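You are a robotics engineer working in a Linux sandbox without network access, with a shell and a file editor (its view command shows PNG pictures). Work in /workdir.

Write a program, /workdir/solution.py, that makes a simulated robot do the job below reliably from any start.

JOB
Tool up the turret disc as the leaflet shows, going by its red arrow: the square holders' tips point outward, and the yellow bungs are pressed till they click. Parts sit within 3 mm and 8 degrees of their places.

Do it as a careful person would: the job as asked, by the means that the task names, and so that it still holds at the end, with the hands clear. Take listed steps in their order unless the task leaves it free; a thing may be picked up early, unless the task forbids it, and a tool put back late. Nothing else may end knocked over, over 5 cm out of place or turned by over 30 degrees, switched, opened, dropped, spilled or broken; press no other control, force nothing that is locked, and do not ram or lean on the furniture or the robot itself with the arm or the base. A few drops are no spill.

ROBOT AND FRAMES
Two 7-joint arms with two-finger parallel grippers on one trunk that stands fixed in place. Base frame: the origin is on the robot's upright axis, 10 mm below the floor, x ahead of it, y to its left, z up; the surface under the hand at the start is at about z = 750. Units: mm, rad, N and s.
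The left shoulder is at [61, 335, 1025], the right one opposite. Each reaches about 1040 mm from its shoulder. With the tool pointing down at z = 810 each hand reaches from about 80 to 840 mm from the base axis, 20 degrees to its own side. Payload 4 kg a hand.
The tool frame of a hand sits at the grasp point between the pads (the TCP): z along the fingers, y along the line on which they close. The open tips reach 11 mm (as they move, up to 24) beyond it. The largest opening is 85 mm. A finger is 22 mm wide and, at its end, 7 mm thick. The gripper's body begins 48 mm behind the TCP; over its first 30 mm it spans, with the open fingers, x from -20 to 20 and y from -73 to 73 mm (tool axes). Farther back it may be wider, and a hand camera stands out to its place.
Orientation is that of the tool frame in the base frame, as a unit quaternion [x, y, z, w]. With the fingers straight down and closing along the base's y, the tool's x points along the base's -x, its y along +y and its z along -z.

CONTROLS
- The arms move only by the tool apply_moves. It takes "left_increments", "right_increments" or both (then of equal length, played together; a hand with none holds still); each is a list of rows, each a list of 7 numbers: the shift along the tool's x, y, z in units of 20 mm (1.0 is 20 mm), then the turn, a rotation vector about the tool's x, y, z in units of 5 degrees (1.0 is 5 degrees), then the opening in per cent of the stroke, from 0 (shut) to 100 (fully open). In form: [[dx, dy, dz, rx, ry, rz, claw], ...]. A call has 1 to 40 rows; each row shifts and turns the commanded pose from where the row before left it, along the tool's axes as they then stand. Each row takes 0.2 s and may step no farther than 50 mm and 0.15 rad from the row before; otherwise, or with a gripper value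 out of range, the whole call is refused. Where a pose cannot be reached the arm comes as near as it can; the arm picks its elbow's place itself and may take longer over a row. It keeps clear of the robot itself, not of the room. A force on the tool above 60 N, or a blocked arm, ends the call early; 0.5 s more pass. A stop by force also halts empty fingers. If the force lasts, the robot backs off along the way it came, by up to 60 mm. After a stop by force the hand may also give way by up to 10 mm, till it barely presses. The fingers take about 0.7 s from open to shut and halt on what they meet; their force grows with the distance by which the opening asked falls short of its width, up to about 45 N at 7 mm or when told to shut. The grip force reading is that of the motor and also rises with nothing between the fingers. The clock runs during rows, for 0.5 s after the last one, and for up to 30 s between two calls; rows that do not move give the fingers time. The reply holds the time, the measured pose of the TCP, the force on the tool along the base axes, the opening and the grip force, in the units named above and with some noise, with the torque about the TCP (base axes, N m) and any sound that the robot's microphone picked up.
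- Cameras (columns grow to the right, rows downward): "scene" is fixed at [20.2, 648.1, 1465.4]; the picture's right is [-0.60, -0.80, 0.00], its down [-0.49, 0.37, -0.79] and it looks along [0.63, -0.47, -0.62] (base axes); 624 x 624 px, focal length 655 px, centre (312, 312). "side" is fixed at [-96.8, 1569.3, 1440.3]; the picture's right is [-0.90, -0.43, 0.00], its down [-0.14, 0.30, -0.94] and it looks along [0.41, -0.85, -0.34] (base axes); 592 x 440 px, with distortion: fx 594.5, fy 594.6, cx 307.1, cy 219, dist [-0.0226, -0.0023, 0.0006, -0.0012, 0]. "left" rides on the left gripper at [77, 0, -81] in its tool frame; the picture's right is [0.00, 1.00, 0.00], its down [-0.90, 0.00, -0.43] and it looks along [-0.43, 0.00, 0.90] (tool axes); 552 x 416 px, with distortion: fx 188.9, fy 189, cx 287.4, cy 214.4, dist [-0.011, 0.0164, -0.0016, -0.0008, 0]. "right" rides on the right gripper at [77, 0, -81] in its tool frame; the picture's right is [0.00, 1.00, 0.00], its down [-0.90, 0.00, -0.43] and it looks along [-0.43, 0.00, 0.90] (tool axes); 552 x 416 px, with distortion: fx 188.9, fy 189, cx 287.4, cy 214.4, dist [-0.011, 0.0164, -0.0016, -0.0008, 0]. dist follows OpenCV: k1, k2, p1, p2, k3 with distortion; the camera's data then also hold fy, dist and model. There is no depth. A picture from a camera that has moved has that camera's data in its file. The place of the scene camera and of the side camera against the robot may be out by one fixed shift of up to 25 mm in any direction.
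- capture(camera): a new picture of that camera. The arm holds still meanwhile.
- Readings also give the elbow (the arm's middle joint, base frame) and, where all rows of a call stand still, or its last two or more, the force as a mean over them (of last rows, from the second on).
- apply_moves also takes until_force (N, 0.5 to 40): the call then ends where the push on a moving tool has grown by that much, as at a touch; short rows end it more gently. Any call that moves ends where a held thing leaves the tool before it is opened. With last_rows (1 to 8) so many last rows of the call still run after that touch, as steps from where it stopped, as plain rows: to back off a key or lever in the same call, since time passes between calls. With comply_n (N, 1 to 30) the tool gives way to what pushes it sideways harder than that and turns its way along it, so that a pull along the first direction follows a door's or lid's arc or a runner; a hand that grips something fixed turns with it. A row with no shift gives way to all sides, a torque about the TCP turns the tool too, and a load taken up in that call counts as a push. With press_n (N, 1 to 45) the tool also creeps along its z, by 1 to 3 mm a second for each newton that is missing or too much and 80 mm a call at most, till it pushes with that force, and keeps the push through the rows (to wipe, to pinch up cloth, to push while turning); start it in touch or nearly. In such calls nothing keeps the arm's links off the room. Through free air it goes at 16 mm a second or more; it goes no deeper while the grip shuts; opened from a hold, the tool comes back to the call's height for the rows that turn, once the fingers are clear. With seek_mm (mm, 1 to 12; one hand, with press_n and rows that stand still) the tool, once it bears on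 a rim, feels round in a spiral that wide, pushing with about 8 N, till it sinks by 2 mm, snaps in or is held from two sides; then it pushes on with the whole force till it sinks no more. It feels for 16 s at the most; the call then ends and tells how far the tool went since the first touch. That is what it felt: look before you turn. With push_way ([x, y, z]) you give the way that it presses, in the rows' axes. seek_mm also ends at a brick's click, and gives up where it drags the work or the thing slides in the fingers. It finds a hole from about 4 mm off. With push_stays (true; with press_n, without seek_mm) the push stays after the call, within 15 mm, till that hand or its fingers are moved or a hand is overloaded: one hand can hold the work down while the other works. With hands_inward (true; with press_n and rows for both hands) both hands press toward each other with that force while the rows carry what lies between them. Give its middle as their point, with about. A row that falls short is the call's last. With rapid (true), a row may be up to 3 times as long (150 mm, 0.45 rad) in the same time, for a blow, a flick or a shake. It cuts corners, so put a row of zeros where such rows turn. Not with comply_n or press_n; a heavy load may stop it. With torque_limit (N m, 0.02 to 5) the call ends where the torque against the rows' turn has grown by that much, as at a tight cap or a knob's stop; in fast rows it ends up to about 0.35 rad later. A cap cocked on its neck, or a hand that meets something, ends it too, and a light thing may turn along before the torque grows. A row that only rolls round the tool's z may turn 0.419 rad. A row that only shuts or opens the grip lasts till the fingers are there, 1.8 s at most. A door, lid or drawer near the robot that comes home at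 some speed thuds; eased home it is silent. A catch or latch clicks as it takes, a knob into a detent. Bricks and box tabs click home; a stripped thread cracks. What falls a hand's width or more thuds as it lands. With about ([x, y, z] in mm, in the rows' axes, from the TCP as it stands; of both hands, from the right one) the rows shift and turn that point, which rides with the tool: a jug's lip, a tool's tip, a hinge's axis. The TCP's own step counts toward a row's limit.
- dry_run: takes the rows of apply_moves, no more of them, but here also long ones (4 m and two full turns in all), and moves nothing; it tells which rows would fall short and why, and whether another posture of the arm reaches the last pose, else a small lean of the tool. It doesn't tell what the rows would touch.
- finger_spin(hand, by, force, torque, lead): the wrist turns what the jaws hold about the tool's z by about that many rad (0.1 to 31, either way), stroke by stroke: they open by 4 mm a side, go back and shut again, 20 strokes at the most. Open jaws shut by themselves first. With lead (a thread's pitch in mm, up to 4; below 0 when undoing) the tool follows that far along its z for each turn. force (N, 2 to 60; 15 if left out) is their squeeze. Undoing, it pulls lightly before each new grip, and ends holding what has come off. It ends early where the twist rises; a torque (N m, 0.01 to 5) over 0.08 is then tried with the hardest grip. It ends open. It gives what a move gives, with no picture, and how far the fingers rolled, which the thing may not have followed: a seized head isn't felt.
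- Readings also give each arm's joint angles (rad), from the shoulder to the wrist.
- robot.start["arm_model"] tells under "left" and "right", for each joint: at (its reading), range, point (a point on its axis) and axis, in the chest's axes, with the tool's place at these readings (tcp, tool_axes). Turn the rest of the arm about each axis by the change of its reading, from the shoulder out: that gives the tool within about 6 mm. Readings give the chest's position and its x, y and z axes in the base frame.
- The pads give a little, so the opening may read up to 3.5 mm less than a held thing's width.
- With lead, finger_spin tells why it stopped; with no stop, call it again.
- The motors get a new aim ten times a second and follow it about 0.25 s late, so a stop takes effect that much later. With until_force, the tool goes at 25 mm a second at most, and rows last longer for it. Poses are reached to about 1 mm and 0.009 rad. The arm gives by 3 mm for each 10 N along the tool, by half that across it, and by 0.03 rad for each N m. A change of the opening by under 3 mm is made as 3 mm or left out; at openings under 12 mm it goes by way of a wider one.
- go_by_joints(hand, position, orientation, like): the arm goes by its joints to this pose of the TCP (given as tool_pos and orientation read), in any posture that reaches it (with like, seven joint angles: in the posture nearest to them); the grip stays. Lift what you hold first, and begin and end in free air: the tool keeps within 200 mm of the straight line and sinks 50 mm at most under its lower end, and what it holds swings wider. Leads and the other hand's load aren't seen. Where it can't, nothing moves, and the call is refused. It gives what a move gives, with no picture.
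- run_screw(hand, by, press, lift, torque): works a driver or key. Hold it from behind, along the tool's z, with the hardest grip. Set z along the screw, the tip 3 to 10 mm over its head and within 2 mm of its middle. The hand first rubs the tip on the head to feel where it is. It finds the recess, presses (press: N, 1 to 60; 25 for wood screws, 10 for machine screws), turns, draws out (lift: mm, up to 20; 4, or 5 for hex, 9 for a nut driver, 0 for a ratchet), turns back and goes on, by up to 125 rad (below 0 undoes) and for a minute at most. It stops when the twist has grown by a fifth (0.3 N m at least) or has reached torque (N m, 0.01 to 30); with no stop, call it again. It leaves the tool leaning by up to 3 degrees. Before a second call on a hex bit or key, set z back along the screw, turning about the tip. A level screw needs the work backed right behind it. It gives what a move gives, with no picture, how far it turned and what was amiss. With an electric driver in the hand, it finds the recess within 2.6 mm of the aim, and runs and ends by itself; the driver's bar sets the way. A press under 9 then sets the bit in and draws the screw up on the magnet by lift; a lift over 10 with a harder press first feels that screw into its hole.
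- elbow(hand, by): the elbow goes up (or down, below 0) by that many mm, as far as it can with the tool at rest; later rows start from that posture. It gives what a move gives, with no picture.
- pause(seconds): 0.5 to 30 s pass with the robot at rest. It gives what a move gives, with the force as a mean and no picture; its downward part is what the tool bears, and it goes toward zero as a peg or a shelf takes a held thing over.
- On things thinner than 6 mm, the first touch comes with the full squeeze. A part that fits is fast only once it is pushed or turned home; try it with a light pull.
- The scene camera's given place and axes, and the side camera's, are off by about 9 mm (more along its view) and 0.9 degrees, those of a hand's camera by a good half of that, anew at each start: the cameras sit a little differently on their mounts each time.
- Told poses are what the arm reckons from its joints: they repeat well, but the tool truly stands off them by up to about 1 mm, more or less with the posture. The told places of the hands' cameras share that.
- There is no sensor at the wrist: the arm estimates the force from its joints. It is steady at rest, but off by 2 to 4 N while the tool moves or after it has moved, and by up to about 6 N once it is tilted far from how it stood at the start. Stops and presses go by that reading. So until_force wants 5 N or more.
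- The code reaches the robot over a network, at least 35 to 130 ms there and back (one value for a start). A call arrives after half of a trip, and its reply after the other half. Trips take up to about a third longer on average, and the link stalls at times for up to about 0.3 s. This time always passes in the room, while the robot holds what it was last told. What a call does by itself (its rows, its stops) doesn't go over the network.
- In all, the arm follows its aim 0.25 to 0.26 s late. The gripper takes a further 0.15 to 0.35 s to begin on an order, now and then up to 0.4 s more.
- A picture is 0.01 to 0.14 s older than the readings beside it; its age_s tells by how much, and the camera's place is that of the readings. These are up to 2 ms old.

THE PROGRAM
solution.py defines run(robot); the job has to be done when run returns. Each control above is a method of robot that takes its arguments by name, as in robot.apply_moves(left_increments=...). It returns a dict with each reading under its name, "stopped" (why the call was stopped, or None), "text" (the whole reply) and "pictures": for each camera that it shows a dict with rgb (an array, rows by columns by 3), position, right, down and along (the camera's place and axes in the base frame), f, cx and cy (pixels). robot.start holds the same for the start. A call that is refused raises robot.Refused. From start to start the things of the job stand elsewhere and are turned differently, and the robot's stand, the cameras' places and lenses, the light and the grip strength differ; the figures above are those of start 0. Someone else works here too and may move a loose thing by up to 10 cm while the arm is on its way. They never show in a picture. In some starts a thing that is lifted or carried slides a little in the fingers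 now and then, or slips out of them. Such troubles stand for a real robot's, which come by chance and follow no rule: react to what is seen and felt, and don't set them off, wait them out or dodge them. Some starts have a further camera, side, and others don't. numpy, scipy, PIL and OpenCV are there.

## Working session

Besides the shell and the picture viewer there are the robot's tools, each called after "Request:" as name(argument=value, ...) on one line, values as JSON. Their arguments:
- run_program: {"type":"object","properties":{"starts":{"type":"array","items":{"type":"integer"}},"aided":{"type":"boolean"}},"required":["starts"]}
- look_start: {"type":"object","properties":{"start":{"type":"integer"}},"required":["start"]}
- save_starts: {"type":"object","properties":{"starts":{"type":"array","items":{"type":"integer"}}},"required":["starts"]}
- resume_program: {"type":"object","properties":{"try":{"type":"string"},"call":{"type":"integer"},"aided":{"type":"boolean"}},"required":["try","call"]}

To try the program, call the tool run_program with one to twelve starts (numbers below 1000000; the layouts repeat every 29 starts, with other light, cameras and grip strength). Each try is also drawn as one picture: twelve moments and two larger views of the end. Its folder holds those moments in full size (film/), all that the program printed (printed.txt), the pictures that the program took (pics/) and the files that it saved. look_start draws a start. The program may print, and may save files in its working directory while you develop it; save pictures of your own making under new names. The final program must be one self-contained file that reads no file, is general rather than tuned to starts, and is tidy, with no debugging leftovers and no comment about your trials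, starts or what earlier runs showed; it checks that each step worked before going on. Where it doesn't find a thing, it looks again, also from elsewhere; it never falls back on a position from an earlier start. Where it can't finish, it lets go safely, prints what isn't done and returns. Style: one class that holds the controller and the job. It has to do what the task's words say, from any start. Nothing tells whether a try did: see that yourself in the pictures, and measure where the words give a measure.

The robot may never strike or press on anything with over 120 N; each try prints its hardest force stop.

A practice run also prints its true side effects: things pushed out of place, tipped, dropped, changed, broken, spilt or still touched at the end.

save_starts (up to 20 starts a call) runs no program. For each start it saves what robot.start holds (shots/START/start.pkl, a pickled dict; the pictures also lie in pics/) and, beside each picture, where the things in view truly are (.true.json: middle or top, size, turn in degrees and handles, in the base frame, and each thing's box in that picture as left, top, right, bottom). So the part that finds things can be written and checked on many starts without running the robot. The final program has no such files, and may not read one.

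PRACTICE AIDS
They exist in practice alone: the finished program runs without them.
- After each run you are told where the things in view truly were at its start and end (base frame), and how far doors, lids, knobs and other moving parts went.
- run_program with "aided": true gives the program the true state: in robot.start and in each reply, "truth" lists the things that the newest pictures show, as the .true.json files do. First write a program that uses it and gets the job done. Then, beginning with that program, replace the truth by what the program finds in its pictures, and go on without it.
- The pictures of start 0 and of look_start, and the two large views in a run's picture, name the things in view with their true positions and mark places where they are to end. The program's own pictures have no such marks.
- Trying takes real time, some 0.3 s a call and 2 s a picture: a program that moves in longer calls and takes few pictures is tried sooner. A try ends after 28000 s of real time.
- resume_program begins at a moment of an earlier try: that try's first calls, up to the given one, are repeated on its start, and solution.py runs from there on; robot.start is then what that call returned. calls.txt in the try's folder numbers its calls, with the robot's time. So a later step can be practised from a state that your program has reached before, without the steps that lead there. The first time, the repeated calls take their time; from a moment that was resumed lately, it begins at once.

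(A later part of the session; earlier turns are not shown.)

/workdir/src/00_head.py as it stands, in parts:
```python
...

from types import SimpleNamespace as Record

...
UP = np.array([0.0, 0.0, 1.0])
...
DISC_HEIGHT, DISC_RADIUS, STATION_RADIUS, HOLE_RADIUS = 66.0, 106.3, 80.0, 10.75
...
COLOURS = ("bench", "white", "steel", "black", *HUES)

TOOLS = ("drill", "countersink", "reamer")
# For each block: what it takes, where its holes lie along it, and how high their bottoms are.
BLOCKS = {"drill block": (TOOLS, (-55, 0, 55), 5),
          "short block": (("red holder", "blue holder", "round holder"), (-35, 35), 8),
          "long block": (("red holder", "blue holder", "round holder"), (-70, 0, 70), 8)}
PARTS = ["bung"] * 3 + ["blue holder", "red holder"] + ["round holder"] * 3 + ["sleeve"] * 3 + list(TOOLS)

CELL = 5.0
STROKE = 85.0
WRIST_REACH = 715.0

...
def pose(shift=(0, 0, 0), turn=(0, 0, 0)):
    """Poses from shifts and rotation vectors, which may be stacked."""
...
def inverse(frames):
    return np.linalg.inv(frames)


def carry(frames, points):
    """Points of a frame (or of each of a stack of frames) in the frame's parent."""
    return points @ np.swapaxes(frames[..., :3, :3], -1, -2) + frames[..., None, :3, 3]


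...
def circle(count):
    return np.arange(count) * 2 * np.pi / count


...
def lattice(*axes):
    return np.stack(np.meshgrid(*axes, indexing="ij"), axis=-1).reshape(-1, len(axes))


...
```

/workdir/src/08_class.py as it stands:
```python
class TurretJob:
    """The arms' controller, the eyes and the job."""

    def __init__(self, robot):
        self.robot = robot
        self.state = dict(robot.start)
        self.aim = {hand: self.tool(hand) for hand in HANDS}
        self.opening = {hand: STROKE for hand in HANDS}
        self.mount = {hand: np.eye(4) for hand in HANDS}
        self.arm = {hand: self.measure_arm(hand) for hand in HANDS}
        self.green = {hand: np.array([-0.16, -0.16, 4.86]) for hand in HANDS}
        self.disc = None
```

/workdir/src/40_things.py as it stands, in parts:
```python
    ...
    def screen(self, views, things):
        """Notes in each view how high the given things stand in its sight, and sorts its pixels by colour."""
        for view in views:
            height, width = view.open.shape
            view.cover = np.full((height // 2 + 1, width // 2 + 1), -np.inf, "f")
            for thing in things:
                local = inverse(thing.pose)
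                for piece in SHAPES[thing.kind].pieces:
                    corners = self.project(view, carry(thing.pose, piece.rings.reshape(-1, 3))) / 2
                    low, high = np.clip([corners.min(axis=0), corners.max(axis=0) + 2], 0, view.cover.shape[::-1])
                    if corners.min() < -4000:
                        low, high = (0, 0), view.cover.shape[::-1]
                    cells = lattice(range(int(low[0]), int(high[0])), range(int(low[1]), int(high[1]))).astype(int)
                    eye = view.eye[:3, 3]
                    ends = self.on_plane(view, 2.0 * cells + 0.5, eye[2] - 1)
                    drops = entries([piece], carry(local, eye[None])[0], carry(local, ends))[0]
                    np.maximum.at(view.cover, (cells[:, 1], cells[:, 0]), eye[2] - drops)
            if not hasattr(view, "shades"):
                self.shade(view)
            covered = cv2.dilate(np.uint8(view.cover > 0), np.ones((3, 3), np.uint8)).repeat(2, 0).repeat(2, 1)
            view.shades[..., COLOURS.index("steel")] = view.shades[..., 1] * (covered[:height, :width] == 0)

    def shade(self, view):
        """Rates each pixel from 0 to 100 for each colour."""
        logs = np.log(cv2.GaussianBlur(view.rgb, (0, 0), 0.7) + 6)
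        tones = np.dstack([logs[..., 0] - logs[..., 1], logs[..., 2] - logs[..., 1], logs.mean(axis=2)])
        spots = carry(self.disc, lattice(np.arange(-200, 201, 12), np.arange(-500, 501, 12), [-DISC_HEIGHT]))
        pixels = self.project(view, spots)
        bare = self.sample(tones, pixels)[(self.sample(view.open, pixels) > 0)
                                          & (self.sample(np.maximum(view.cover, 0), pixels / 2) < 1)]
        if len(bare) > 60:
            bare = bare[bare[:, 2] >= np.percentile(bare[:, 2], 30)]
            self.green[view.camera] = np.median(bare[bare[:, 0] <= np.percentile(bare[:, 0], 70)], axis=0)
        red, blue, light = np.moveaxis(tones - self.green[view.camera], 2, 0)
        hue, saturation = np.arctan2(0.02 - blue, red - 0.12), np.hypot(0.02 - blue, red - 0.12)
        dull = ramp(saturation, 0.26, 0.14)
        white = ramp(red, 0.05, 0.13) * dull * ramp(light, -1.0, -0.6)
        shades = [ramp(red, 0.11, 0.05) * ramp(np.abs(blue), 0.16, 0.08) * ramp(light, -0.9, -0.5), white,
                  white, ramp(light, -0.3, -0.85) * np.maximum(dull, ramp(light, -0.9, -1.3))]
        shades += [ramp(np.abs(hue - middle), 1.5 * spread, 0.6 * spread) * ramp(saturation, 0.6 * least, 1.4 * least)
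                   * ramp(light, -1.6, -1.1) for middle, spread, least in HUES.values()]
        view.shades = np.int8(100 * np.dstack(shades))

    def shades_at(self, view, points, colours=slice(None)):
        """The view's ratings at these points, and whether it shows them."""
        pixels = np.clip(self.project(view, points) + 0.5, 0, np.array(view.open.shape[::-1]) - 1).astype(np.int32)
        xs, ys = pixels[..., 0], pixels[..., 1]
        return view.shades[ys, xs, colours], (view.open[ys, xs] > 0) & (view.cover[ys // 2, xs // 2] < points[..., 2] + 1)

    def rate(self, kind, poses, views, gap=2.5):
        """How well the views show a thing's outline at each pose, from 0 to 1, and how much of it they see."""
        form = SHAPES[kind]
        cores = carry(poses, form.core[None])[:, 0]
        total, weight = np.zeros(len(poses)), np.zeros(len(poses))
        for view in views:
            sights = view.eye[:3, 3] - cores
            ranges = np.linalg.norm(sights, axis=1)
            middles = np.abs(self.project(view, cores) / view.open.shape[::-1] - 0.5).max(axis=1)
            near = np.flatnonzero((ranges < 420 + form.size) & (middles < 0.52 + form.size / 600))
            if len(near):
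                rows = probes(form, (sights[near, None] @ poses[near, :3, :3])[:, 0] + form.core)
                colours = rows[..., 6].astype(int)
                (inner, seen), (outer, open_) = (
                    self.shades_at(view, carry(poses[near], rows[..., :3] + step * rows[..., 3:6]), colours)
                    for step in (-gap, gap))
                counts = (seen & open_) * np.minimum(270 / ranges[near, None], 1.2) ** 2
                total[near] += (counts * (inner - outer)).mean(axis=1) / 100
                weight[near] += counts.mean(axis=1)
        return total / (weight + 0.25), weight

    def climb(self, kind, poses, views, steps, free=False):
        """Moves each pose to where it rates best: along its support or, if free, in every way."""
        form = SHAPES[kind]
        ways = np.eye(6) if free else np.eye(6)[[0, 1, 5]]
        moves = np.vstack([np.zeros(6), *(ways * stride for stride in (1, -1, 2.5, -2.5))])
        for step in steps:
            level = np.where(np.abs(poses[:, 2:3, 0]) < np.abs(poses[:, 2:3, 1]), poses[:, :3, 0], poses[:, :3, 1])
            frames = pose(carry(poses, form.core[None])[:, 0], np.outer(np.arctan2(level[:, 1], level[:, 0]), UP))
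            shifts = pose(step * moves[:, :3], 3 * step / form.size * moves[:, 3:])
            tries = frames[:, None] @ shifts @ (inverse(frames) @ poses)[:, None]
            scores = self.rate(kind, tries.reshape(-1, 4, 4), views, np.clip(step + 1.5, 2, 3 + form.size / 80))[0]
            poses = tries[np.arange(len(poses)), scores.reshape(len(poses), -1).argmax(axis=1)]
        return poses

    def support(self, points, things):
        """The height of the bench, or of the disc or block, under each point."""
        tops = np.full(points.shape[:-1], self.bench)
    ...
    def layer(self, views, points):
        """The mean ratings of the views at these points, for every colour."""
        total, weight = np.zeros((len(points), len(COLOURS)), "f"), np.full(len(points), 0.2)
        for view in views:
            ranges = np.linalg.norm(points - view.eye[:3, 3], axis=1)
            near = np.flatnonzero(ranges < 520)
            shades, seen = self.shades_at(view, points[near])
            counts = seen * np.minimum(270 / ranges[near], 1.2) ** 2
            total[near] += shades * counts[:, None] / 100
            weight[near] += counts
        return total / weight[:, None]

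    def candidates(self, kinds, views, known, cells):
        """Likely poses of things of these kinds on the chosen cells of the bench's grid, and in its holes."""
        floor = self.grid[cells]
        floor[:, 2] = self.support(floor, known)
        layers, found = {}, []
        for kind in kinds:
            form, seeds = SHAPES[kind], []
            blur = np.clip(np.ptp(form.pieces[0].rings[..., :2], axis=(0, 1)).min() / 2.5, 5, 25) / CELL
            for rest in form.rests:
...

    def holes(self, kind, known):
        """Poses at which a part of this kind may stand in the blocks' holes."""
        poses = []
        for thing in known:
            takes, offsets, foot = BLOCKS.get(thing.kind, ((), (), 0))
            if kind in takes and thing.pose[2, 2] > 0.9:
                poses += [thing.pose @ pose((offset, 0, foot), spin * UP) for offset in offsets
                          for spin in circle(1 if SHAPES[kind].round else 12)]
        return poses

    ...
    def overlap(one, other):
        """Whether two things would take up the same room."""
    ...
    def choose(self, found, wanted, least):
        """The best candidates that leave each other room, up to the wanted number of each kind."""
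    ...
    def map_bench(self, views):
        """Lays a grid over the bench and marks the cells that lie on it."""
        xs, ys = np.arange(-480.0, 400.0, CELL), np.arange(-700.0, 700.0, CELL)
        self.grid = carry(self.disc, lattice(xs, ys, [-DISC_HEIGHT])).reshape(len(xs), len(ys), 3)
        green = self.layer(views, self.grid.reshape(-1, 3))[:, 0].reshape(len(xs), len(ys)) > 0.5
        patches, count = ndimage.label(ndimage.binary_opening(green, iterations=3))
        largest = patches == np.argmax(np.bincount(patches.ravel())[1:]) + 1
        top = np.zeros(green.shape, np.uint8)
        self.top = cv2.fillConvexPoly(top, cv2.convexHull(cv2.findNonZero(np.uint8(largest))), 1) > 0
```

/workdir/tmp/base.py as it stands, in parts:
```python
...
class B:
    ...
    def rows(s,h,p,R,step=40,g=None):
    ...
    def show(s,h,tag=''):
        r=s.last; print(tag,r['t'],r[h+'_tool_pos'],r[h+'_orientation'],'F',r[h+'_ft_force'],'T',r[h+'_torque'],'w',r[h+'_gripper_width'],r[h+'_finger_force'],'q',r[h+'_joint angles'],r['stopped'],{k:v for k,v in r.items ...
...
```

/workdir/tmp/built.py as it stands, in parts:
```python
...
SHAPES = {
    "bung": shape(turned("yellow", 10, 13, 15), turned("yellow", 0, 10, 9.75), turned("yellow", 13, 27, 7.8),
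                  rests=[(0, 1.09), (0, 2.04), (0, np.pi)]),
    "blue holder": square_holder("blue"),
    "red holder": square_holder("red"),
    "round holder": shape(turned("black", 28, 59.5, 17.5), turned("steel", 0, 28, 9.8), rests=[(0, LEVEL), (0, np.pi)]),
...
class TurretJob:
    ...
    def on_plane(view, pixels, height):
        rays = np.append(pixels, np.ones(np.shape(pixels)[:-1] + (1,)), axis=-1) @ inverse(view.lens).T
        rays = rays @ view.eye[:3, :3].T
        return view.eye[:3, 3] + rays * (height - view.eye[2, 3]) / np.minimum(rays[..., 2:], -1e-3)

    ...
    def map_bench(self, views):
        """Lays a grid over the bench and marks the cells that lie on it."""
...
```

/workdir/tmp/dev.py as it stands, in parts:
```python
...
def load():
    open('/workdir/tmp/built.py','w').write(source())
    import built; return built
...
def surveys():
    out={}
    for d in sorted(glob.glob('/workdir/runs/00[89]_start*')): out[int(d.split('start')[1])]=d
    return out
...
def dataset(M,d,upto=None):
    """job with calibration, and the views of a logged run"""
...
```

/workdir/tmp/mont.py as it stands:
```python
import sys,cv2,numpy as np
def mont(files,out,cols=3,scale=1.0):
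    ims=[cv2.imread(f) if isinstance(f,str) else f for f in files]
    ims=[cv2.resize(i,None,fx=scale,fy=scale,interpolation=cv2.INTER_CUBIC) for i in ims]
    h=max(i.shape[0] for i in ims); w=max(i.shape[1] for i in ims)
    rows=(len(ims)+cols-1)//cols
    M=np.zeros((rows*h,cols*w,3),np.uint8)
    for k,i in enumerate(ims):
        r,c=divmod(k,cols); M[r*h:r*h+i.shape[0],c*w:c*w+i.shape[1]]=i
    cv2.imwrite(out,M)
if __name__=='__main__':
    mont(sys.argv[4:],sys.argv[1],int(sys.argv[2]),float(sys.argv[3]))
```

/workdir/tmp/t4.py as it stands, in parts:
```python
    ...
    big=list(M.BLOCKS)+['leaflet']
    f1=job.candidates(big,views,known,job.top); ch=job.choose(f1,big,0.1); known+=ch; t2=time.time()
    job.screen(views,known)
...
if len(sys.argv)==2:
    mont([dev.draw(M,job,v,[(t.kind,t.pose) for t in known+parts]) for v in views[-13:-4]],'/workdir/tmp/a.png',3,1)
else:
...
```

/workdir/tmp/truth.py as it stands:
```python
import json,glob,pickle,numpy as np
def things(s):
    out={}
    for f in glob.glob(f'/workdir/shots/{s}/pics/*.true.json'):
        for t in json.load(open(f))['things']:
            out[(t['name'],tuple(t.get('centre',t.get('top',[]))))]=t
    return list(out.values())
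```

```bash
cd /workdir && python - <<'E'
s=open('src/40_things.py').read()
s=s.replace('''                total[near] += (counts * (inner - outer)).mean(axis=1) / 100
                weight[near] += counts.mean(axis=1)
        return total / (weight + 0.25), weight
''','''                steps, seen = (inner - outer) / 100, counts.mean(axis=1)
                mean = (counts * steps).mean(axis=1)
                above = counts * (steps - (mean / np.maximum(seen, 1e-6))[:, None])
                total[near] += mean
                weight[near] += seen
                lopsided[near] += (above[..., None] * rows[..., 3:6]).mean(axis=1)
        return (total - 0.8 * np.linalg.norm(lopsided, axis=1)) / (weight + 0.25), weight
''').replace('''        total, weight = np.zeros(len(poses)), np.zeros(len(poses))
''','''        total, weight, lopsided = np.zeros(len(poses)), np.zeros(len(poses)), np.zeros((len(poses), 3))
''')
s=s[:s.index('    def candidates')]+'''    def seeds(self, kind, views, floor, cells, layers):
        """First guesses at a thing, in each way that it can rest, where the views show its colour."""
        form, guesses = SHAPES[kind], []
        blur = np.clip(np.ptp(form.pieces[0].rings[..., :2], axis=(0, 1)).min() / 2.5, 5, 18) / CELL
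        for rest in form.rests:
            lift = 6 * round(carry(rest, form.core[None])[0, 2] / 6)
            if lift not in layers:
                layers[lift] = self.layer(views, floor + lift * UP)
            blobs = np.zeros(cells.shape, "f")
            blobs[cells] = layers[lift][:, form.pieces[0].colour] if kind in PARTS else 1 - layers[lift][:, 0]
            blobs = ndimage.gaussian_filter(blobs, blur) - ndimage.gaussian_filter(blobs, 2.5 * blur)
            peaks = (blobs * (blobs == ndimage.maximum_filter(blobs, 3)))[cells]
            spots = floor[[k for k in np.argsort(-peaks)[:30] if peaks[k] > 0.02]]
            spins = circle(1 if form.round and abs(rest[2, 2]) > 0.99 else 24) / (1 if kind in PARTS else 2)
            if len(spots):
                tries = pose(spots[:, None], np.outer(spins, UP)) @ rest
                scores = self.rate(kind, tries.reshape(-1, 4, 4), views, 4 + form.size / 80)[0].reshape(len(spots), -1)
                guesses += [(scores[k, j], tries[k, j]) for k in range(len(spots))
                            for j in np.argsort(-scores[k])[:4 if kind in SQUARES else 1]]
        return [guess for _, guess in sorted(guesses, key=lambda guess: -guess[0])[:20]]

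    def rated(self, kind, poses, views, steps):
        if not len(poses):
            return []
        poses = self.climb(kind, np.array(poses), views, steps)
        return [Record(kind=kind, pose=place, score=score)
                for place, score in zip(poses, self.rate(kind, poses, views)[0])]

    def candidates(self, kinds, views, known, cells):
        """Likely things of these kinds on the chosen cells of the bench's grid or in a block, best first."""
        floor = self.grid[cells]
        floor[:, 2] = self.support(floor, known)
        layers, found = {}, []
        for kind in kinds:
            steps = (3, 2, 2, 1.2, 1, 0.6) if kind in PARTS else (10, 6, 10, 4, 6, 3, 4, 2, 1, 1)
            found += self.rated(kind, self.seeds(kind, views, floor, cells, layers), views, steps)
            found += self.rated(kind, self.holes(kind, known), views, (0.7, 0.5))
        return sorted(found, key=lambda thing: -thing.score)

    def find_leaflet(self, views):
        spots = lattice(np.arange(-280, -150, 12), np.arange(-240, 241, 60), [-DISC_HEIGHT], [0], [0],
                        np.arange(-0.5, 0.51, 0.07))
        tries = self.disc @ pose(spots[:, :3], spots[:, 3:])
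        tries = tries[np.argsort(-self.rate("leaflet", tries, views, 9)[0])[:20]]
        return max(self.rated("leaflet", tries, views, (10, 6, 10, 4, 6, 3, 4, 2, 1)), key=lambda thing: thing.score)

    def find_blocks(self, views, known):
        """The blocks that together explain the views best."""
        found = [thing for thing in self.candidates(BLOCKS, views, known, self.top)
                 if not any(self.overlap(thing, other) for other in known)]
        choices = [self.choose(found, [kind] * 4, 0.2) + [None] for kind in BLOCKS]
        sets = [[thing for thing in things if thing] for things in product(*choices)]
        for things in sorted(sets, key=lambda things: -sum(thing.score * SHAPES[thing.kind].size for thing in things)):
            if not any(self.overlap(one, other) for one, other in combinations(things, 2)):
                return things

'''+s[s.index('    def holes'):]
s=s[:s.index('        patches, count = ndimage.label')]+'''        self.bare = ndimage.binary_opening(green, iterations=4)
        hull = cv2.convexHull(cv2.findNonZero(np.uint8(self.bare)))
        self.top = cv2.fillConvexPoly(np.zeros(green.shape, np.uint8), hull, 1) > 0
'''
open('src/40_things.py','w').write(s)
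s=open('src/00_head.py').read()
s=s.replace('from types','from itertools import combinations, product\nfrom types').replace('TOOLS = (','SQUARES = ("blue holder", "red holder")\nTOOLS = (').replace('("red holder", "blue holder", "round holder")','(*SQUARES, "round holder")').replace('+ ["blue holder", "red holder"] +','+ list(SQUARES) +')
open('src/00_head.py','w').write(s)
s=open('tmp/t4.py').read()
s=s.replace("f1=job.candidates(big,views,known,job.top); ch=job.choose(f1,big,0.1); known+=ch;","f1=[]; known.append(job.find_leaflet(views)); job.screen(views,known); known+=job.find_blocks(views,known); ch=known[1:];")
open('tmp/t4.py','w').write(s)
E
cat > tmp/run4.sh <<'E'
cd /workdir/tmp; export OMP_NUM_THREADS=1 OPENBLAS_NUM_THREADS=1; (python -W ignore t4.py 0 1 2 3 4 6 7 9 > o1.txt 2>&1 &  sleep 2; python -W ignore t4.py 11 14 15 18 19 23 26 28 > o2.txt 2>&1; wait); cat o1.txt o2.txt
E
sh tmp/run4.sh
```

```text
0 4 14 t 0.9 6.1 7.0 
1 4 14 t 0.9 5.6 5.5 bung 0.52/0.19 4.4 ##; coun 0.47/0.29 3.7; dril 0.67/0.16 3.2
2 4 14 t 0.6 4.5 4.4 ream 0.34/0.16 3.7; roun 0.29/0.16 3.6 !!z-29 ##
3 4 14 t 0.8 5.2 5.5 ream 0.13/0.11 1.7
4 4 14 t 0.9 5.3 6.2 ream 0.27/0.12 1.7
6 4 14 t 0.9 5.4 5.6 ream 0.19/0.14 1.9
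7 4 14 t 0.6 4.2 4.5 blue 0.61/0.02 0.7 !!z-29 ##; ream 0.24/0.16 0.9
9 4 14 t 0.8 5.7 6.0 
leaflet        score [0.47 0.55 0.64] rival [0. 0.] xy [nan nan] z [nan nan nan]
drill block    score [0.55 0.57 0.69] rival [0. 0.] xy [1.06 2.98] z [-0.12  0.53  1.08]
short block    score [0.46 0.52 0.61] rival [0. 0.] xy [0.94 2.28] z [0.03 0.53 0.93]
long block     score [0.5  0.62 0.71] rival [0. 0.] xy [2.26 3.04] z [0.39 0.53 0.67]
bung           score [0.52 0.67 0.85] rival [0.2 0.3] xy [0.67 2.22] z [-0.77  0.03  1.21]
drill          score [0.62 0.66 0.8 ] rival [0.18 0.3 ] xy [1.04 2.85] z [-0.97  0.48  0.7 ]
round holder   score [0.29 0.45 0.62] rival [0.18 0.24] xy [0.99 2.34] z [-0.25  0.77  1.47]
countersink    score [0.47 0.49 0.64] rival [0.27 0.33] xy [0.96 2.12] z [0.03 0.53 0.93]
sleeve         score [0.58 0.65 0.77] rival [0.17 0.24] xy [1.07 2.07] z [-0.32  0.48  1.17]
blue holder    score [0.57 0.6  0.66] rival [0.13 0.24] xy [1.14 1.54] z [-8.27  1.53  1.93]
red holder     score [0.4  0.41 0.59] rival [0.04 0.23] xy [0.66 1.3 ] z [1.03 1.53 1.93]
reamer         score [0.13 0.17 0.3 ] rival [0.15 0.16] xy [1.69 3.38] z [0.03 0.53 0.93]
11 4 14 t 0.7 4.3 5.5 
14 4 14 t 0.9 5.7 6.0 roun 0.55/0.15 3.4
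15 4 14 t 0.7 4.6 4.8 
18 4 14 t 0.9 5.6 6.1 
19 4 14 t 1.0 5.9 6.1 ream 0.30/0.13 0.9
23 4 14 t 0.8 5.3 6.2 
26 4 14 t 0.6 4.4 4.0 roun 0.16/0.15 153.1 !!z13 ##; shorB 0.26/0.00 160.2 !!z48 ##
28 4 14 t 0.9 5.6 5.7 
leaflet        score [0.5  0.58 0.69] rival [0. 0.] xy [0.98 1.54] z [1.63 1.67 1.71]
drill block    score [0.34 0.48 0.65] rival [0. 0.] xy [1.06 1.69] z [-0.3  -0.14  0.5 ]
short block    score [0.26 0.5  0.63] rival [0. 0.] xy [ 1.47 81.08] z [-0.15  0.28 24.1 ]
long block     score [0.5  0.51 0.68] rival [0. 0.] xy [1.44 2.33] z [0.4  0.56 1.03]
sleeve         score [0.61 0.64 0.81] rival [0.14 0.39] xy [0.91 1.61] z [-0.35  0.38  1.  ]
countersink    score [0.5  0.56 0.69] rival [0.25 0.31] xy [0.53 0.98] z [-0.29  0.43  0.86]
drill          score [0.64 0.66 0.8 ] rival [0.16 0.21] xy [0.7  1.09] z [-0.59  0.28  0.65]
blue holder    score [0.62 0.62 0.65] rival [0.02 0.19] xy [0.59 1.26] z [0.71 1.43 1.86]
bung           score [0.44 0.63 0.87] rival [0.15 0.35] xy [0.77 1.49] z [-0.57  0.36  1.11]
red holder     score [0.36 0.53 0.62] rival [0.05 0.18] xy [1.02 1.18] z [0.71 1.43 1.86]
round holder   score [0.16 0.37 0.58] rival [0.17 0.25] xy [1.17 2.39] z [-0.05  0.68  1.45]
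reamer         score [0.3  0.31 0.34] rival [0.15 0.24] xy [0.96 1.54] z [-0.29  0.43  0.86]
```

```bash
cd /workdir && python - <<'E'
s=open('src/40_things.py').read()
s=s.replace('''            found += self.rated(kind, self.seeds(kind, views, floor, cells, layers), views, steps)
            found += self.rated(kind, self.holes(kind, known), views, (0.7, 0.5))
''','''            found += self.rated(kind, self.seeds(kind, views, floor, cells, layers) + self.holes(kind, known),
                                views, steps)
''')
s=s.replace('''        return [Record(kind=kind, pose=place, score=score)
                for place, score in zip(poses, self.rate(kind, poses, views)[0])]''','''        scores = self.rate(kind, poses, views)[0] * np.where(poses[:, 2, 2] > 0.9, 1, 0.9)
        return [Record(kind=kind, pose=place, score=score) for place, score in zip(poses, scores)]''')
open('src/40_things.py','w').write(s)
E
cd tmp; sed -i 's/views\[-13:-4\]/views[-13:-7]/' t4.py; python -W ignore t4.py 26
```

```text
26 4 14 t 0.7 3.9 5.1 roun 0.15/0.14 657.8 ##; shorB 0.26/0.00 160.2 !!z48 ##
```

View /workdir/tmp/a.png

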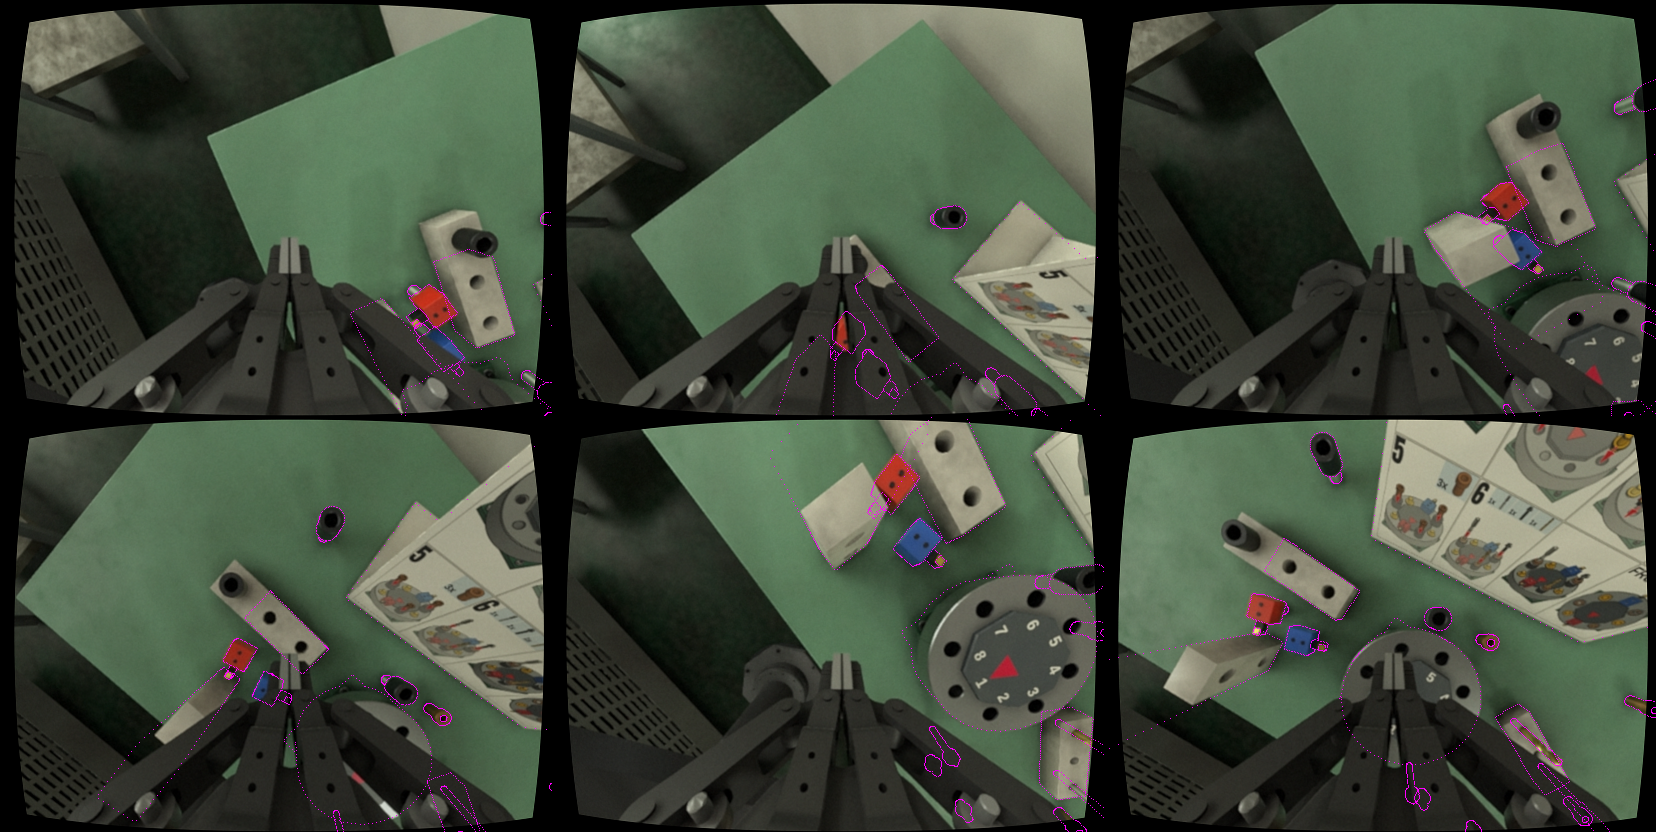

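```bash
cd /workdir && python - <<'E'
s=open('src/40_things.py').read()
s=s.replace('''            blobs[cells] = layers[lift][:, form.pieces[0].colour] if kind in PARTS else 1 - layers[lift][:, 0]
            blobs = ndimage.gaussian_filter(blobs, blur) - ndimage.gaussian_filter(blobs, 2.5 * blur)
            peaks = (blobs * (blobs == ndimage.maximum_filter(blobs, 3)))[cells]
            spots = floor[[k for k in np.argsort(-peaks)[:30] if peaks[k] > 0.02]]
''','''            blobs[cells] = layers[lift][:, form.pieces[0].colour]
            blobs = ndimage.gaussian_filter(blobs, blur) - ndimage.gaussian_filter(blobs, 2.5 * blur)
            blobs[~cells], spots = 0, []
            while blobs.max() > 0.02 and len(spots) < (30 if kind in PARTS else 60):
                row, column = np.unravel_index(blobs.argmax(), blobs.shape)
                spots.append(floor[row, column])
                blobs[max(row - 2, 0):row + 3, max(column - 2, 0):column + 3] = 0
''')
s=s.replace('layers[lift] = self.layer(views, floor + lift * UP)','layers[lift] = self.layer(views, floor[cells] + lift * UP)')
s=s.replace('''            if len(spots):
                tries = pose(spots[:, None],''','''            if spots:
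                tries = pose(np.array(spots)[:, None],''')
s=s.replace('''        floor = self.grid[cells]
        floor[:, 2] = self.support(floor, known)
''','''        floor = self.grid.copy()
        floor[cells, 2] = self.support(floor[cells], known)
''')
s=s.replace('key=lambda guess: -guess[0])[:20]]','key=lambda guess: -guess[0])[:30]]')
open('src/40_things.py','w').write(s)
E
sh tmp/run4.sh
```

```text
0 4 14 t 0.9 8.2 11.0 
1 4 14 t 0.8 7.3 8.0 bung 0.52/0.18 4.4 ##; coun 0.47/0.20 3.7
2 4 14 t 0.6 5.0 6.5 coun 0.26/0.19 657.5 !!z28 ##; ream 0.35/0.14 4.4 ##
3 4 14 t 0.9 6.5 8.7 ream 0.12/0.11 600.1 !!z6 ##
4 4 14 t 1.0 6.8 9.0 ream 0.27/0.11 1.8
6 3 14 t 0.8 7.1 9.1 blue 0.39/0.12 8.3 !!z9 ##; ream 0.19/0.18 1.9; red  0.32/0.11 5.9 !!z9 ##
7 4 14 t 0.7 5.9 6.9 coun 0.19/0.18 613.9 !!z28 ##; ream 0.25/0.14 0.9
9 3 14 t 0.9 7.5 9.0 blue 0.39/0.06 6.3 !!z10 ##; red  0.31/0.06 5.5 !!z10 ##
leaflet        score [0.47 0.55 0.64] rival [0. 0.] xy [nan nan] z [nan nan nan]
drill block    score [0.56 0.59 0.69] rival [0. 0.] xy [0.89 3.31] z [-0.12  0.53  1.08]
short block    score [0.54 0.57 0.64] rival [0. 0.] xy [1.17 2.49] z [-0.12  0.53  0.71]
long block     score [0.52 0.63 0.71] rival [0. 0.] xy [1.23 1.61] z [0.39 0.53 0.67]
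bung           score [0.52 0.67 0.85] rival [0.19 0.27] xy [0.67 2.22] z [-0.77  0.03  1.21]
drill          score [0.62 0.68 0.8 ] rival [0.17 0.3 ] xy [1.04 2.6 ] z [-0.97  0.48  0.7 ]
round holder   score [0.37 0.46 0.62] rival [0.17 0.2 ] xy [1.   1.78] z [-0.02  0.78  1.47]
countersink    score [0.19 0.24 0.64] rival [0.21 0.29] xy [  1.27 627.01] z [ 0.1   0.62 27.95]
sleeve         score [0.58 0.65 0.77] rival [0.15 0.22] xy [1.07 2.07] z [-0.32  0.48  1.17]
blue holder    score [0.39 0.39 0.62] rival [0.09 0.2 ] xy [1.29 6.93] z [1.03 1.62 9.68]
red holder     score [0.31 0.31 0.45] rival [0.09 0.27] xy [0.86 5.65] z [1.03 1.62 9.68]
reamer         score [0.12 0.17 0.31] rival [0.14 0.22] xy [  1.87 183.12] z [0.03 0.53 2.72]
11 4 14 t 0.6 5.0 7.8 coun 0.19/0.18 126.0 !!z28 ##
14 4 14 t 0.9 7.5 8.9 roun 0.55/0.14 3.6
15 4 14 t 0.6 5.5 6.9 coun 0.25/0.22 187.0 !!z27 ##
18 4 14 t 0.8 7.6 10.0 
19 4 14 t 0.8 7.8 10.2 ream 0.29/0.12 1.1
23 4 14 t 0.9 8.3 10.3 coun 0.24/0.22 486.9 !!z28 ##; red  0.46/0.38 532.2 !!z9 ##
26 3 14 t 0.7 5.6 5.3 coun 0.17/0.24 211.4 !!z-38 ##; roun 0.15/0.13 657.8 ##
28 4 14 t 0.8 7.4 8.2 
leaflet        score [0.5  0.58 0.69] rival [0. 0.] xy [0.98 1.54] z [1.63 1.67 1.71]
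drill block    score [0.36 0.49 0.66] rival [0. 0.] xy [1.32 1.36] z [-0.3  -0.14  0.5 ]
short block    score [0.6  0.61 0.63] rival [0. 0.] xy [1.44 2.55] z [-0.19  0.2   0.44]
long block     score [0.47 0.49 0.68] rival [0. 0.] xy [2.13 2.77] z [0.4  0.56 1.03]
sleeve         score [0.61 0.64 0.81] rival [0.13 0.36] xy [0.91 1.61] z [-0.35  0.38  1.  ]
blue holder    score [0.62 0.62 0.65] rival [0.06 0.18] xy [0.75 1.26] z [0.71 1.43 1.86]
drill          score [0.64 0.66 0.81] rival [0.16 0.21] xy [0.87 1.57] z [-0.59  0.28  0.65]
bung           score [0.44 0.63 0.87] rival [0.16 0.32] xy [0.77 1.49] z [-0.57  0.36  1.11]
red holder     score [0.46 0.56 0.62] rival [0.06 0.38] xy [  1.   160.44] z [0.71 1.49 4.39]
round holder   score [0.15 0.37 0.58] rival [0.16 0.21] xy [1.   2.48] z [-0.05  0.68  1.3 ]
reamer         score [0.29 0.3  0.35] rival [0.14 0.22] xy [1.05 1.32] z [-0.29  0.42  0.86]
countersink    score [0.17 0.18 0.37] rival [0.22 0.32] xy [ 63.51 294.05] z [-11.54   0.78  28.09]
```

```bash
cd /workdir && python - <<'E'
s=open('src/40_things.py').read()
s=s[:s.index('            if not hasattr(view, "shades"):')]+'''            if not hasattr(view, "tints"):
                self.tint(view)
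            beyond = np.zeros(view.cover.shape, bool)
            if self.top is not None:
                pixels = 2.0 * lattice(*map(range, view.cover.shape))[:, ::-1]
                beyond = ~self.on_grid(self.top, self.on_plane(view, pixels, self.bench)).reshape(beyond.shape)
            view.shades = view.tints.copy()
            for colour, blind in (("black", beyond & (view.cover < 0)), ("white", view.cover > 0),
                                  ("steel", beyond | (view.cover > 0))):
                blind = cv2.dilate(np.uint8(blind), np.ones((3, 3), np.uint8)).repeat(2, 0).repeat(2, 1)
                view.shades[blind[:height, :width] > 0, COLOURS.index(colour)] = -1
            view.shades[view.open == 0] = -1

    def on_grid(self, mask, points):
        cells = (carry(inverse(self.chart), points)[..., :2] / CELL).round()
        cells = np.clip(cells, 0, np.array(mask.shape) - 1).astype(int)
        return mask[cells[..., 0], cells[..., 1]]

'''+s[s.index('    def shade(self'):]
s=s.replace('def shade(self','def tint(self').replace('view.shades = np.int8(100 * np.dstack(shades))','view.tints = np.int8(100 * np.dstack(shades))')
s=s.replace('''        return view.shades[ys, xs, colours], (view.open[ys, xs] > 0) & (view.cover[ys // 2, xs // 2] < points[..., 2] + 1)
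''','''        shades, free = view.shades[ys, xs, colours], view.cover[ys // 2, xs // 2] < points[..., 2] + 1
        return shades, (shades >= 0) & (free if shades.shape == free.shape else free[..., None])
''')
s=s.replace('''        total, weight = np.zeros((len(points), len(COLOURS)), "f"), np.full(len(points), 0.2)''','''        total, weight = np.zeros((len(points), len(COLOURS))), np.full((len(points), len(COLOURS)), 0.2)''')
s=s.replace('''            counts = seen * np.minimum(270 / ranges[near], 1.2) ** 2
            total[near] += shades * counts[:, None] / 100
            weight[near] += counts
        return total / weight[:, None]''','''            counts = seen * np.minimum(270 / ranges[near, None], 1.2) ** 2
            total[near] += shades * counts / 100
            weight[near] += counts
        return total / weight, weight[:, 0] > 0.5''').replace('"""The mean ratings of the views at these points, for every colour."""','"""The mean ratings of the views at these points for every colour, and which points they show."""')
a=s.index('    def seeds('); b=s.index('    def rated(')
s=s[:a]+'''    def seeds(self, kind, views, spots):
        """The best first guesses at a thing, given likely spots for each way in which it can rest."""
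        form, guesses = SHAPES[kind], []
        for rest, places in zip(form.rests, spots):
            spins = circle(1 if form.round and abs(rest[2, 2]) > 0.99 else 24) / (2 if kind in BLOCKS else 1)
            if len(places):
                tries = pose(places[:, None], np.outer(spins, UP)) @ rest
                scores = self.rate(kind, tries.reshape(-1, 4, 4), views, 4 + form.size / 80)[0].reshape(len(places), -1)
                guesses += [(scores[k, j], tries[k, j]) for k in range(len(places))
                            for j in np.argsort(-scores[k])[:4 if kind in SQUARES else 1]]
        return [guess for _, guess in sorted(guesses, key=lambda guess: -guess[0])[:24]]

'''+s[b:]
a=s.index('    def candidates('); b=s.index('    def find_leaflet(')
s=s[:a]+'''    def candidates(self, kinds, views, known, cells):
        """Likely parts of these kinds on the chosen cells of the bench's grid or in a block, best first."""
        floor = self.grid[cells]
        floor[:, 2] = self.support(floor, known)
        layers, found = {}, []
        for kind in kinds:
            form, spots = SHAPES[kind], []
            blur = max(np.ptp(form.pieces[0].rings[..., 0]) / 3, 5) / CELL
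            for lift in 6 * np.round(carry(form.rests, form.core[None])[:, 0, 2] / 6):
                if lift not in layers:
                    layers[lift] = self.layer(views, floor + lift * UP)[0]
                blobs = np.zeros(cells.shape)
                blobs[cells] = layers[lift][:, form.pieces[0].colour]
                blobs = ndimage.gaussian_filter(blobs, blur) - ndimage.gaussian_filter(blobs, 2.5 * blur)
                peaks = (blobs * (blobs == ndimage.maximum_filter(blobs, 3)))[cells]
                spots.append(floor[[k for k in np.argsort(-peaks)[:30] if peaks[k] > 0.02]])
            found += self.rated(kind, self.seeds(kind, views, spots) + self.holes(kind, known, cells), views,
                                (3, 2, 2, 1.2, 1, 0.6))
        return sorted(found, key=lambda thing: -thing.score)

'''+s[b:]
s=s.replace('''        found = [thing for thing in self.candidates(BLOCKS, views, known, self.top)
                 if not any(self.overlap(thing, other) for other in known)]
''','''        shades, seen = self.layer(views, self.grid[self.top])
        taken = np.zeros(self.top.shape, bool)
        taken[self.top] = seen & (shades[:, 0] < 0.3)
        spots = self.grid[::3, ::3][ndimage.distance_transform_edt(taken)[::3, ::3] * CELL > 12]
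        found = [thing for kind in BLOCKS
                 for thing in self.rated(kind, self.seeds(kind, views, [spots] * 3), views, LONG_CLIMB)
                 if not any(self.overlap(thing, other) for other in known)]
        found.sort(key=lambda thing: -thing.score)
''').replace('views, (10, 6, 10, 4, 6, 3, 4, 2, 1)), key','views, LONG_CLIMB), key')
s=s.replace('def holes(self, kind, known):','def holes(self, kind, known, cells):').replace('''        return poses

    @staticmethod
    def overlap''','''        return [place for place in poses if self.on_grid(cells, place[None, :3, 3])[0]]

    @staticmethod
    def overlap''')
a=s.index('        xs, ys = np.arange(-480.0')
s=s[:a]+'''        self.chart, size = self.disc @ pose((-480, -700, -DISC_HEIGHT)), (176, 280)
        self.grid = carry(self.chart, CELL * lattice(*map(range, size), [0])).reshape(*size, 3)
        green = self.layer(views, self.grid.reshape(-1, 3))[0][:, 0].reshape(size) > 0.5
        self.bare = ndimage.binary_opening(green, iterations=4)
        hull = cv2.convexHull(cv2.findNonZero(np.uint8(self.bare)))
        self.top = ndimage.binary_erosion(cv2.fillConvexPoly(np.zeros(size, np.uint8), hull, 1))
'''
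open('src/40_things.py','w').write(s)
s=open('src/00_head.py').read()
s=s.replace('CELL = 5.0\n','CELL = 5.0\nLONG_CLIMB = (10, 6, 10, 4, 6, 3, 4, 2, 1, 1)\n')
open('src/00_head.py','w').write(s)
s=open('src/08_class.py').read()
s=s.replace('self.disc = None','self.disc = self.top = None')
open('src/08_class.py','w').write(s)
E
sh tmp/run4.sh
```

```text
0 4 14 t 1.0 8.9 8.6 
1 4 14 t 1.0 8.3 7.5 blue 0.50/0.04 22.5 ##; bung 0.52/0.17 4.4 ##; coun 0.47/0.25 3.7
2 4 14 t 0.7 5.7 5.5 drilB 0.56/0.00 3.5; ream 0.58/0.26 3.8
3 4 14 t 0.8 6.4 6.6 
4 4 14 t 0.7 6.1 6.9 drilB 0.64/0.00 5.0 ##
6 4 14 t 0.8 7.6 7.8 
7 4 14 t 0.6 6.1 6.0 blue 0.69/0.07 0.7 !!z-29 ##
9 4 14 t 0.9 8.4 8.3 
leaflet        score [0.48 0.55 0.65] rival [0. 0.] xy [nan nan] z [nan nan nan]
drill block    score [0.56 0.59 0.69] rival [0. 0.] xy [1.09 4.25] z [-0.12  0.53  1.08]
short block    score [0.47 0.52 0.62] rival [0. 0.] xy [1.18 2.27] z [0.03 0.53 0.93]
long block     score [0.53 0.63 0.72] rival [0. 0.] xy [1.11 1.4 ] z [0.39 0.53 0.67]
bung           score [0.52 0.67 0.85] rival [0.2  0.27] xy [0.67 2.22] z [-0.77  0.03  1.21]
drill          score [0.63 0.68 0.81] rival [0.17 0.33] xy [1.17 2.53] z [-0.97  0.48  0.7 ]
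round holder   score [0.36 0.45 0.63] rival [0.16 0.22] xy [0.87 1.74] z [-0.02  0.78  1.47]
countersink    score [0.47 0.49 0.64] rival [0.26 0.3 ] xy [0.96 2.12] z [0.03 0.53 0.93]
sleeve         score [0.58 0.65 0.76] rival [0.17 0.22] xy [0.98 2.07] z [-0.32  0.48  1.17]
blue holder    score [0.5  0.62 0.71] rival [0.12 0.25] xy [0.97 7.66] z [-8.27  1.53  1.93]
reamer         score [0.41 0.53 0.62] rival [0.22 0.31] xy [1.76 3.31] z [0.03 0.53 0.93]
red holder     score [0.41 0.42 0.59] rival [0.08 0.23] xy [0.65 1.38] z [1.03 1.53 1.93]
11 4 14 t 0.7 5.5 6.4 roun 0.56/0.19 1.1 !!z-29 ##
14 4 14 t 0.9 6.9 6.9 longB 0.66/0.00 4.0 ##; roun 0.55/0.15 1.9 !!z-29 ##; roun 0.62/0.15 2.3 !!z-29 ##
15 4 14 t 0.7 5.9 5.7 
18 4 14 t 0.9 8.2 7.6 
19 4 14 t 0.8 7.2 7.7 
23 4 14 t 0.8 8.5 9.0 
26 4 14 t 0.7 5.4 5.1 roun 0.15/0.13 152.0 !!z13 ##; shorB 0.27/0.00 160.2 !!z48 ##
28 4 14 t 0.9 8.0 7.3 longB 0.35/0.00 189.3 !!z11 ##; shorB 0.62/0.00 193.3 !!z-11 ##
leaflet        score [0.53 0.59 0.7 ] rival [0. 0.] xy [1.06 1.52] z [1.63 1.67 1.71]
drill block    score [0.35 0.5  0.67] rival [0. 0.] xy [1.06 1.26] z [-0.3  -0.14  0.5 ]
short block    score [0.27 0.5  0.62] rival [0. 0.] xy [  2.18 176.74] z [-5.47  0.1  24.1 ]
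long block     score [0.35 0.44 0.65] rival [0. 0.] xy [  3.   133.75] z [0.53 0.91 8.31]
sleeve         score [0.61 0.64 0.81] rival [0.13 0.36] xy [0.81 1.53] z [-0.35  0.38  1.  ]
countersink    score [0.5  0.56 0.69] rival [0.25 0.33] xy [0.67 0.98] z [-0.29  0.43  0.86]
drill          score [0.68 0.68 0.82] rival [0.16 0.21] xy [1.06 1.64] z [-0.59  0.28  0.65]
blue holder    score [0.62 0.63 0.68] rival [0.06 0.19] xy [0.62 1.17] z [0.71 1.43 1.86]
reamer         score [0.62 0.63 0.76] rival [0.15 0.38] xy [0.77 1.26] z [-0.29  0.42  0.86]
bung           score [0.44 0.63 0.87] rival [0.13 0.32] xy [0.77 1.49] z [-0.57  0.36  1.11]
red holder     score [0.36 0.53 0.65] rival [0.07 0.18] xy [1.02 1.29] z [0.71 1.43 1.86]
round holder   score [0.15 0.38 0.58] rival [0.18 0.24] xy [1.1  2.18] z [-20.     0.43   0.96]
```

```bash
cd /workdir/tmp && cat > t5.py <<'E'
import dev,numpy as np,sys,time,cv2
from mont import mont
M=dev.load(); R=M.Record
S=dev.surveys()
for s,P in ((26,lambda j:M.pose([809,-222,j.bench],[0,0,np.radians(-127)])),(28,lambda j:M.pose([729,298,j.bench],[0,0,np.radians(-82)])@M.SHAPES['long block'].rests[1])):
    job,views=dev.dataset(M,S[s]); P=P(job)
    known=[R(kind='disc',pose=job.disc)]
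    job.screen(views,known); job.map_bench(views); known.append(job.find_leaflet(views)); job.screen(views,known)
    t=job.rated('long block',[P],views,M.LONG_CLIMB)[0]
    print(s,job.rate('long block',P[None],views),t.score,t.pose[:3,3],[job.overlap(t,o) for o in known])
    shades, seen = job.layer(views, job.grid[job.top]); taken = np.zeros(job.top.shape, bool); taken[job.top] = seen & (shades[:, 0] < 0.3)
    from scipy import ndimage
    spots = job.grid[::3, ::3][ndimage.distance_transform_edt(taken)[::3, ::3] * 5 > 12]
    sd=job.seeds('long block',views,[spots]*3)
    print(len(spots),[(np.round(M.carry(p,M.SHAPES['long block'].core[None])[0]).tolist()) for p in sd[:24:2]])
    print([(round(t.score,2),np.round(M.carry(t.pose,M.SHAPES['long block'].core[None])[0]).tolist()) for t in job.rated('long block',sd,views,M.LONG_CLIMB)][::2])
    cv2.imwrite(f'g{s}.png',np.uint8(taken*200+job.top*50))
mont(['g26.png','g28.png'],'a.png',2,2)
E
python -W ignore t5.py
```

```text
26 (array([0.22]), array([4.29])) 0.30615998920454557 [ 809.   -222.    733.29] [False, False]
80 [[677.0, -143.0, 834.0], [454.0, -618.0, 752.0], [666.0, -134.0, 834.0], [758.0, -284.0, 834.0], [445.0, -629.0, 752.0], [814.0, -213.0, 752.0], [795.0, -237.0, 752.0], [394.0, -646.0, 752.0], [758.0, -284.0, 752.0], [786.0, -248.0, 752.0], [515.0, -589.0, 752.0], [748.0, -295.0, 834.0]]
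[(np.float64(0.48), [673.0, -141.0, 834.0]), (np.float64(0.19), [482.0, -601.0, 752.0]), (np.float64(0.48), [673.0, -141.0, 834.0]), (np.float64(0.19), [760.0, -286.0, 834.0]), (np.float64(0.18), [439.0, -626.0, 752.0]), (np.float64(0.28), [808.0, -222.0, 752.0]), (np.float64(0.31), [809.0, -221.0, 752.0]), (np.float64(0.16), [423.0, -633.0, 752.0]), (np.float64(0.16), [753.0, -292.0, 752.0]), (np.float64(0.26), [809.0, -223.0, 752.0]), (np.float64(0.16), [484.0, -602.0, 752.0]), (np.float64(0.13), [757.0, -290.0, 834.0])]
28 (array([0.72]), array([7.54])) 0.6948349310227414 [748.53 302.76 773.64] [False, False]
87 [[724.0, 302.0, 774.0], [722.0, 317.0, 774.0], [739.0, 304.0, 774.0], [734.0, 228.0, 845.0], [732.0, 243.0, 774.0], [734.0, 228.0, 774.0], [716.0, 362.0, 774.0], [714.0, 376.0, 774.0], [529.0, 291.0, 763.0], [737.0, 319.0, 774.0], [716.0, 362.0, 845.0], [729.0, 378.0, 774.0]]
[(np.float64(0.69), [730.0, 300.0, 774.0]), (np.float64(0.69), [730.0, 301.0, 774.0]), (np.float64(0.23), [740.0, 300.0, 774.0]), (np.float64(0.35), [738.0, 233.0, 845.0]), (np.float64(0.69), [730.0, 299.0, 774.0]), (np.float64(0.69), [730.0, 300.0, 774.0]), (np.float64(0.7), [730.0, 300.0, 774.0]), (np.float64(0.64), [730.0, 305.0, 774.0]), (np.float64(0.3), [533.0, 290.0, 763.0]), (np.float64(0.37), [733.0, 300.0, 774.0]), (np.float64(0.25), [719.0, 368.0, 845.0]), (np.float64(0.69), [730.0, 300.0, 774.0])]
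```

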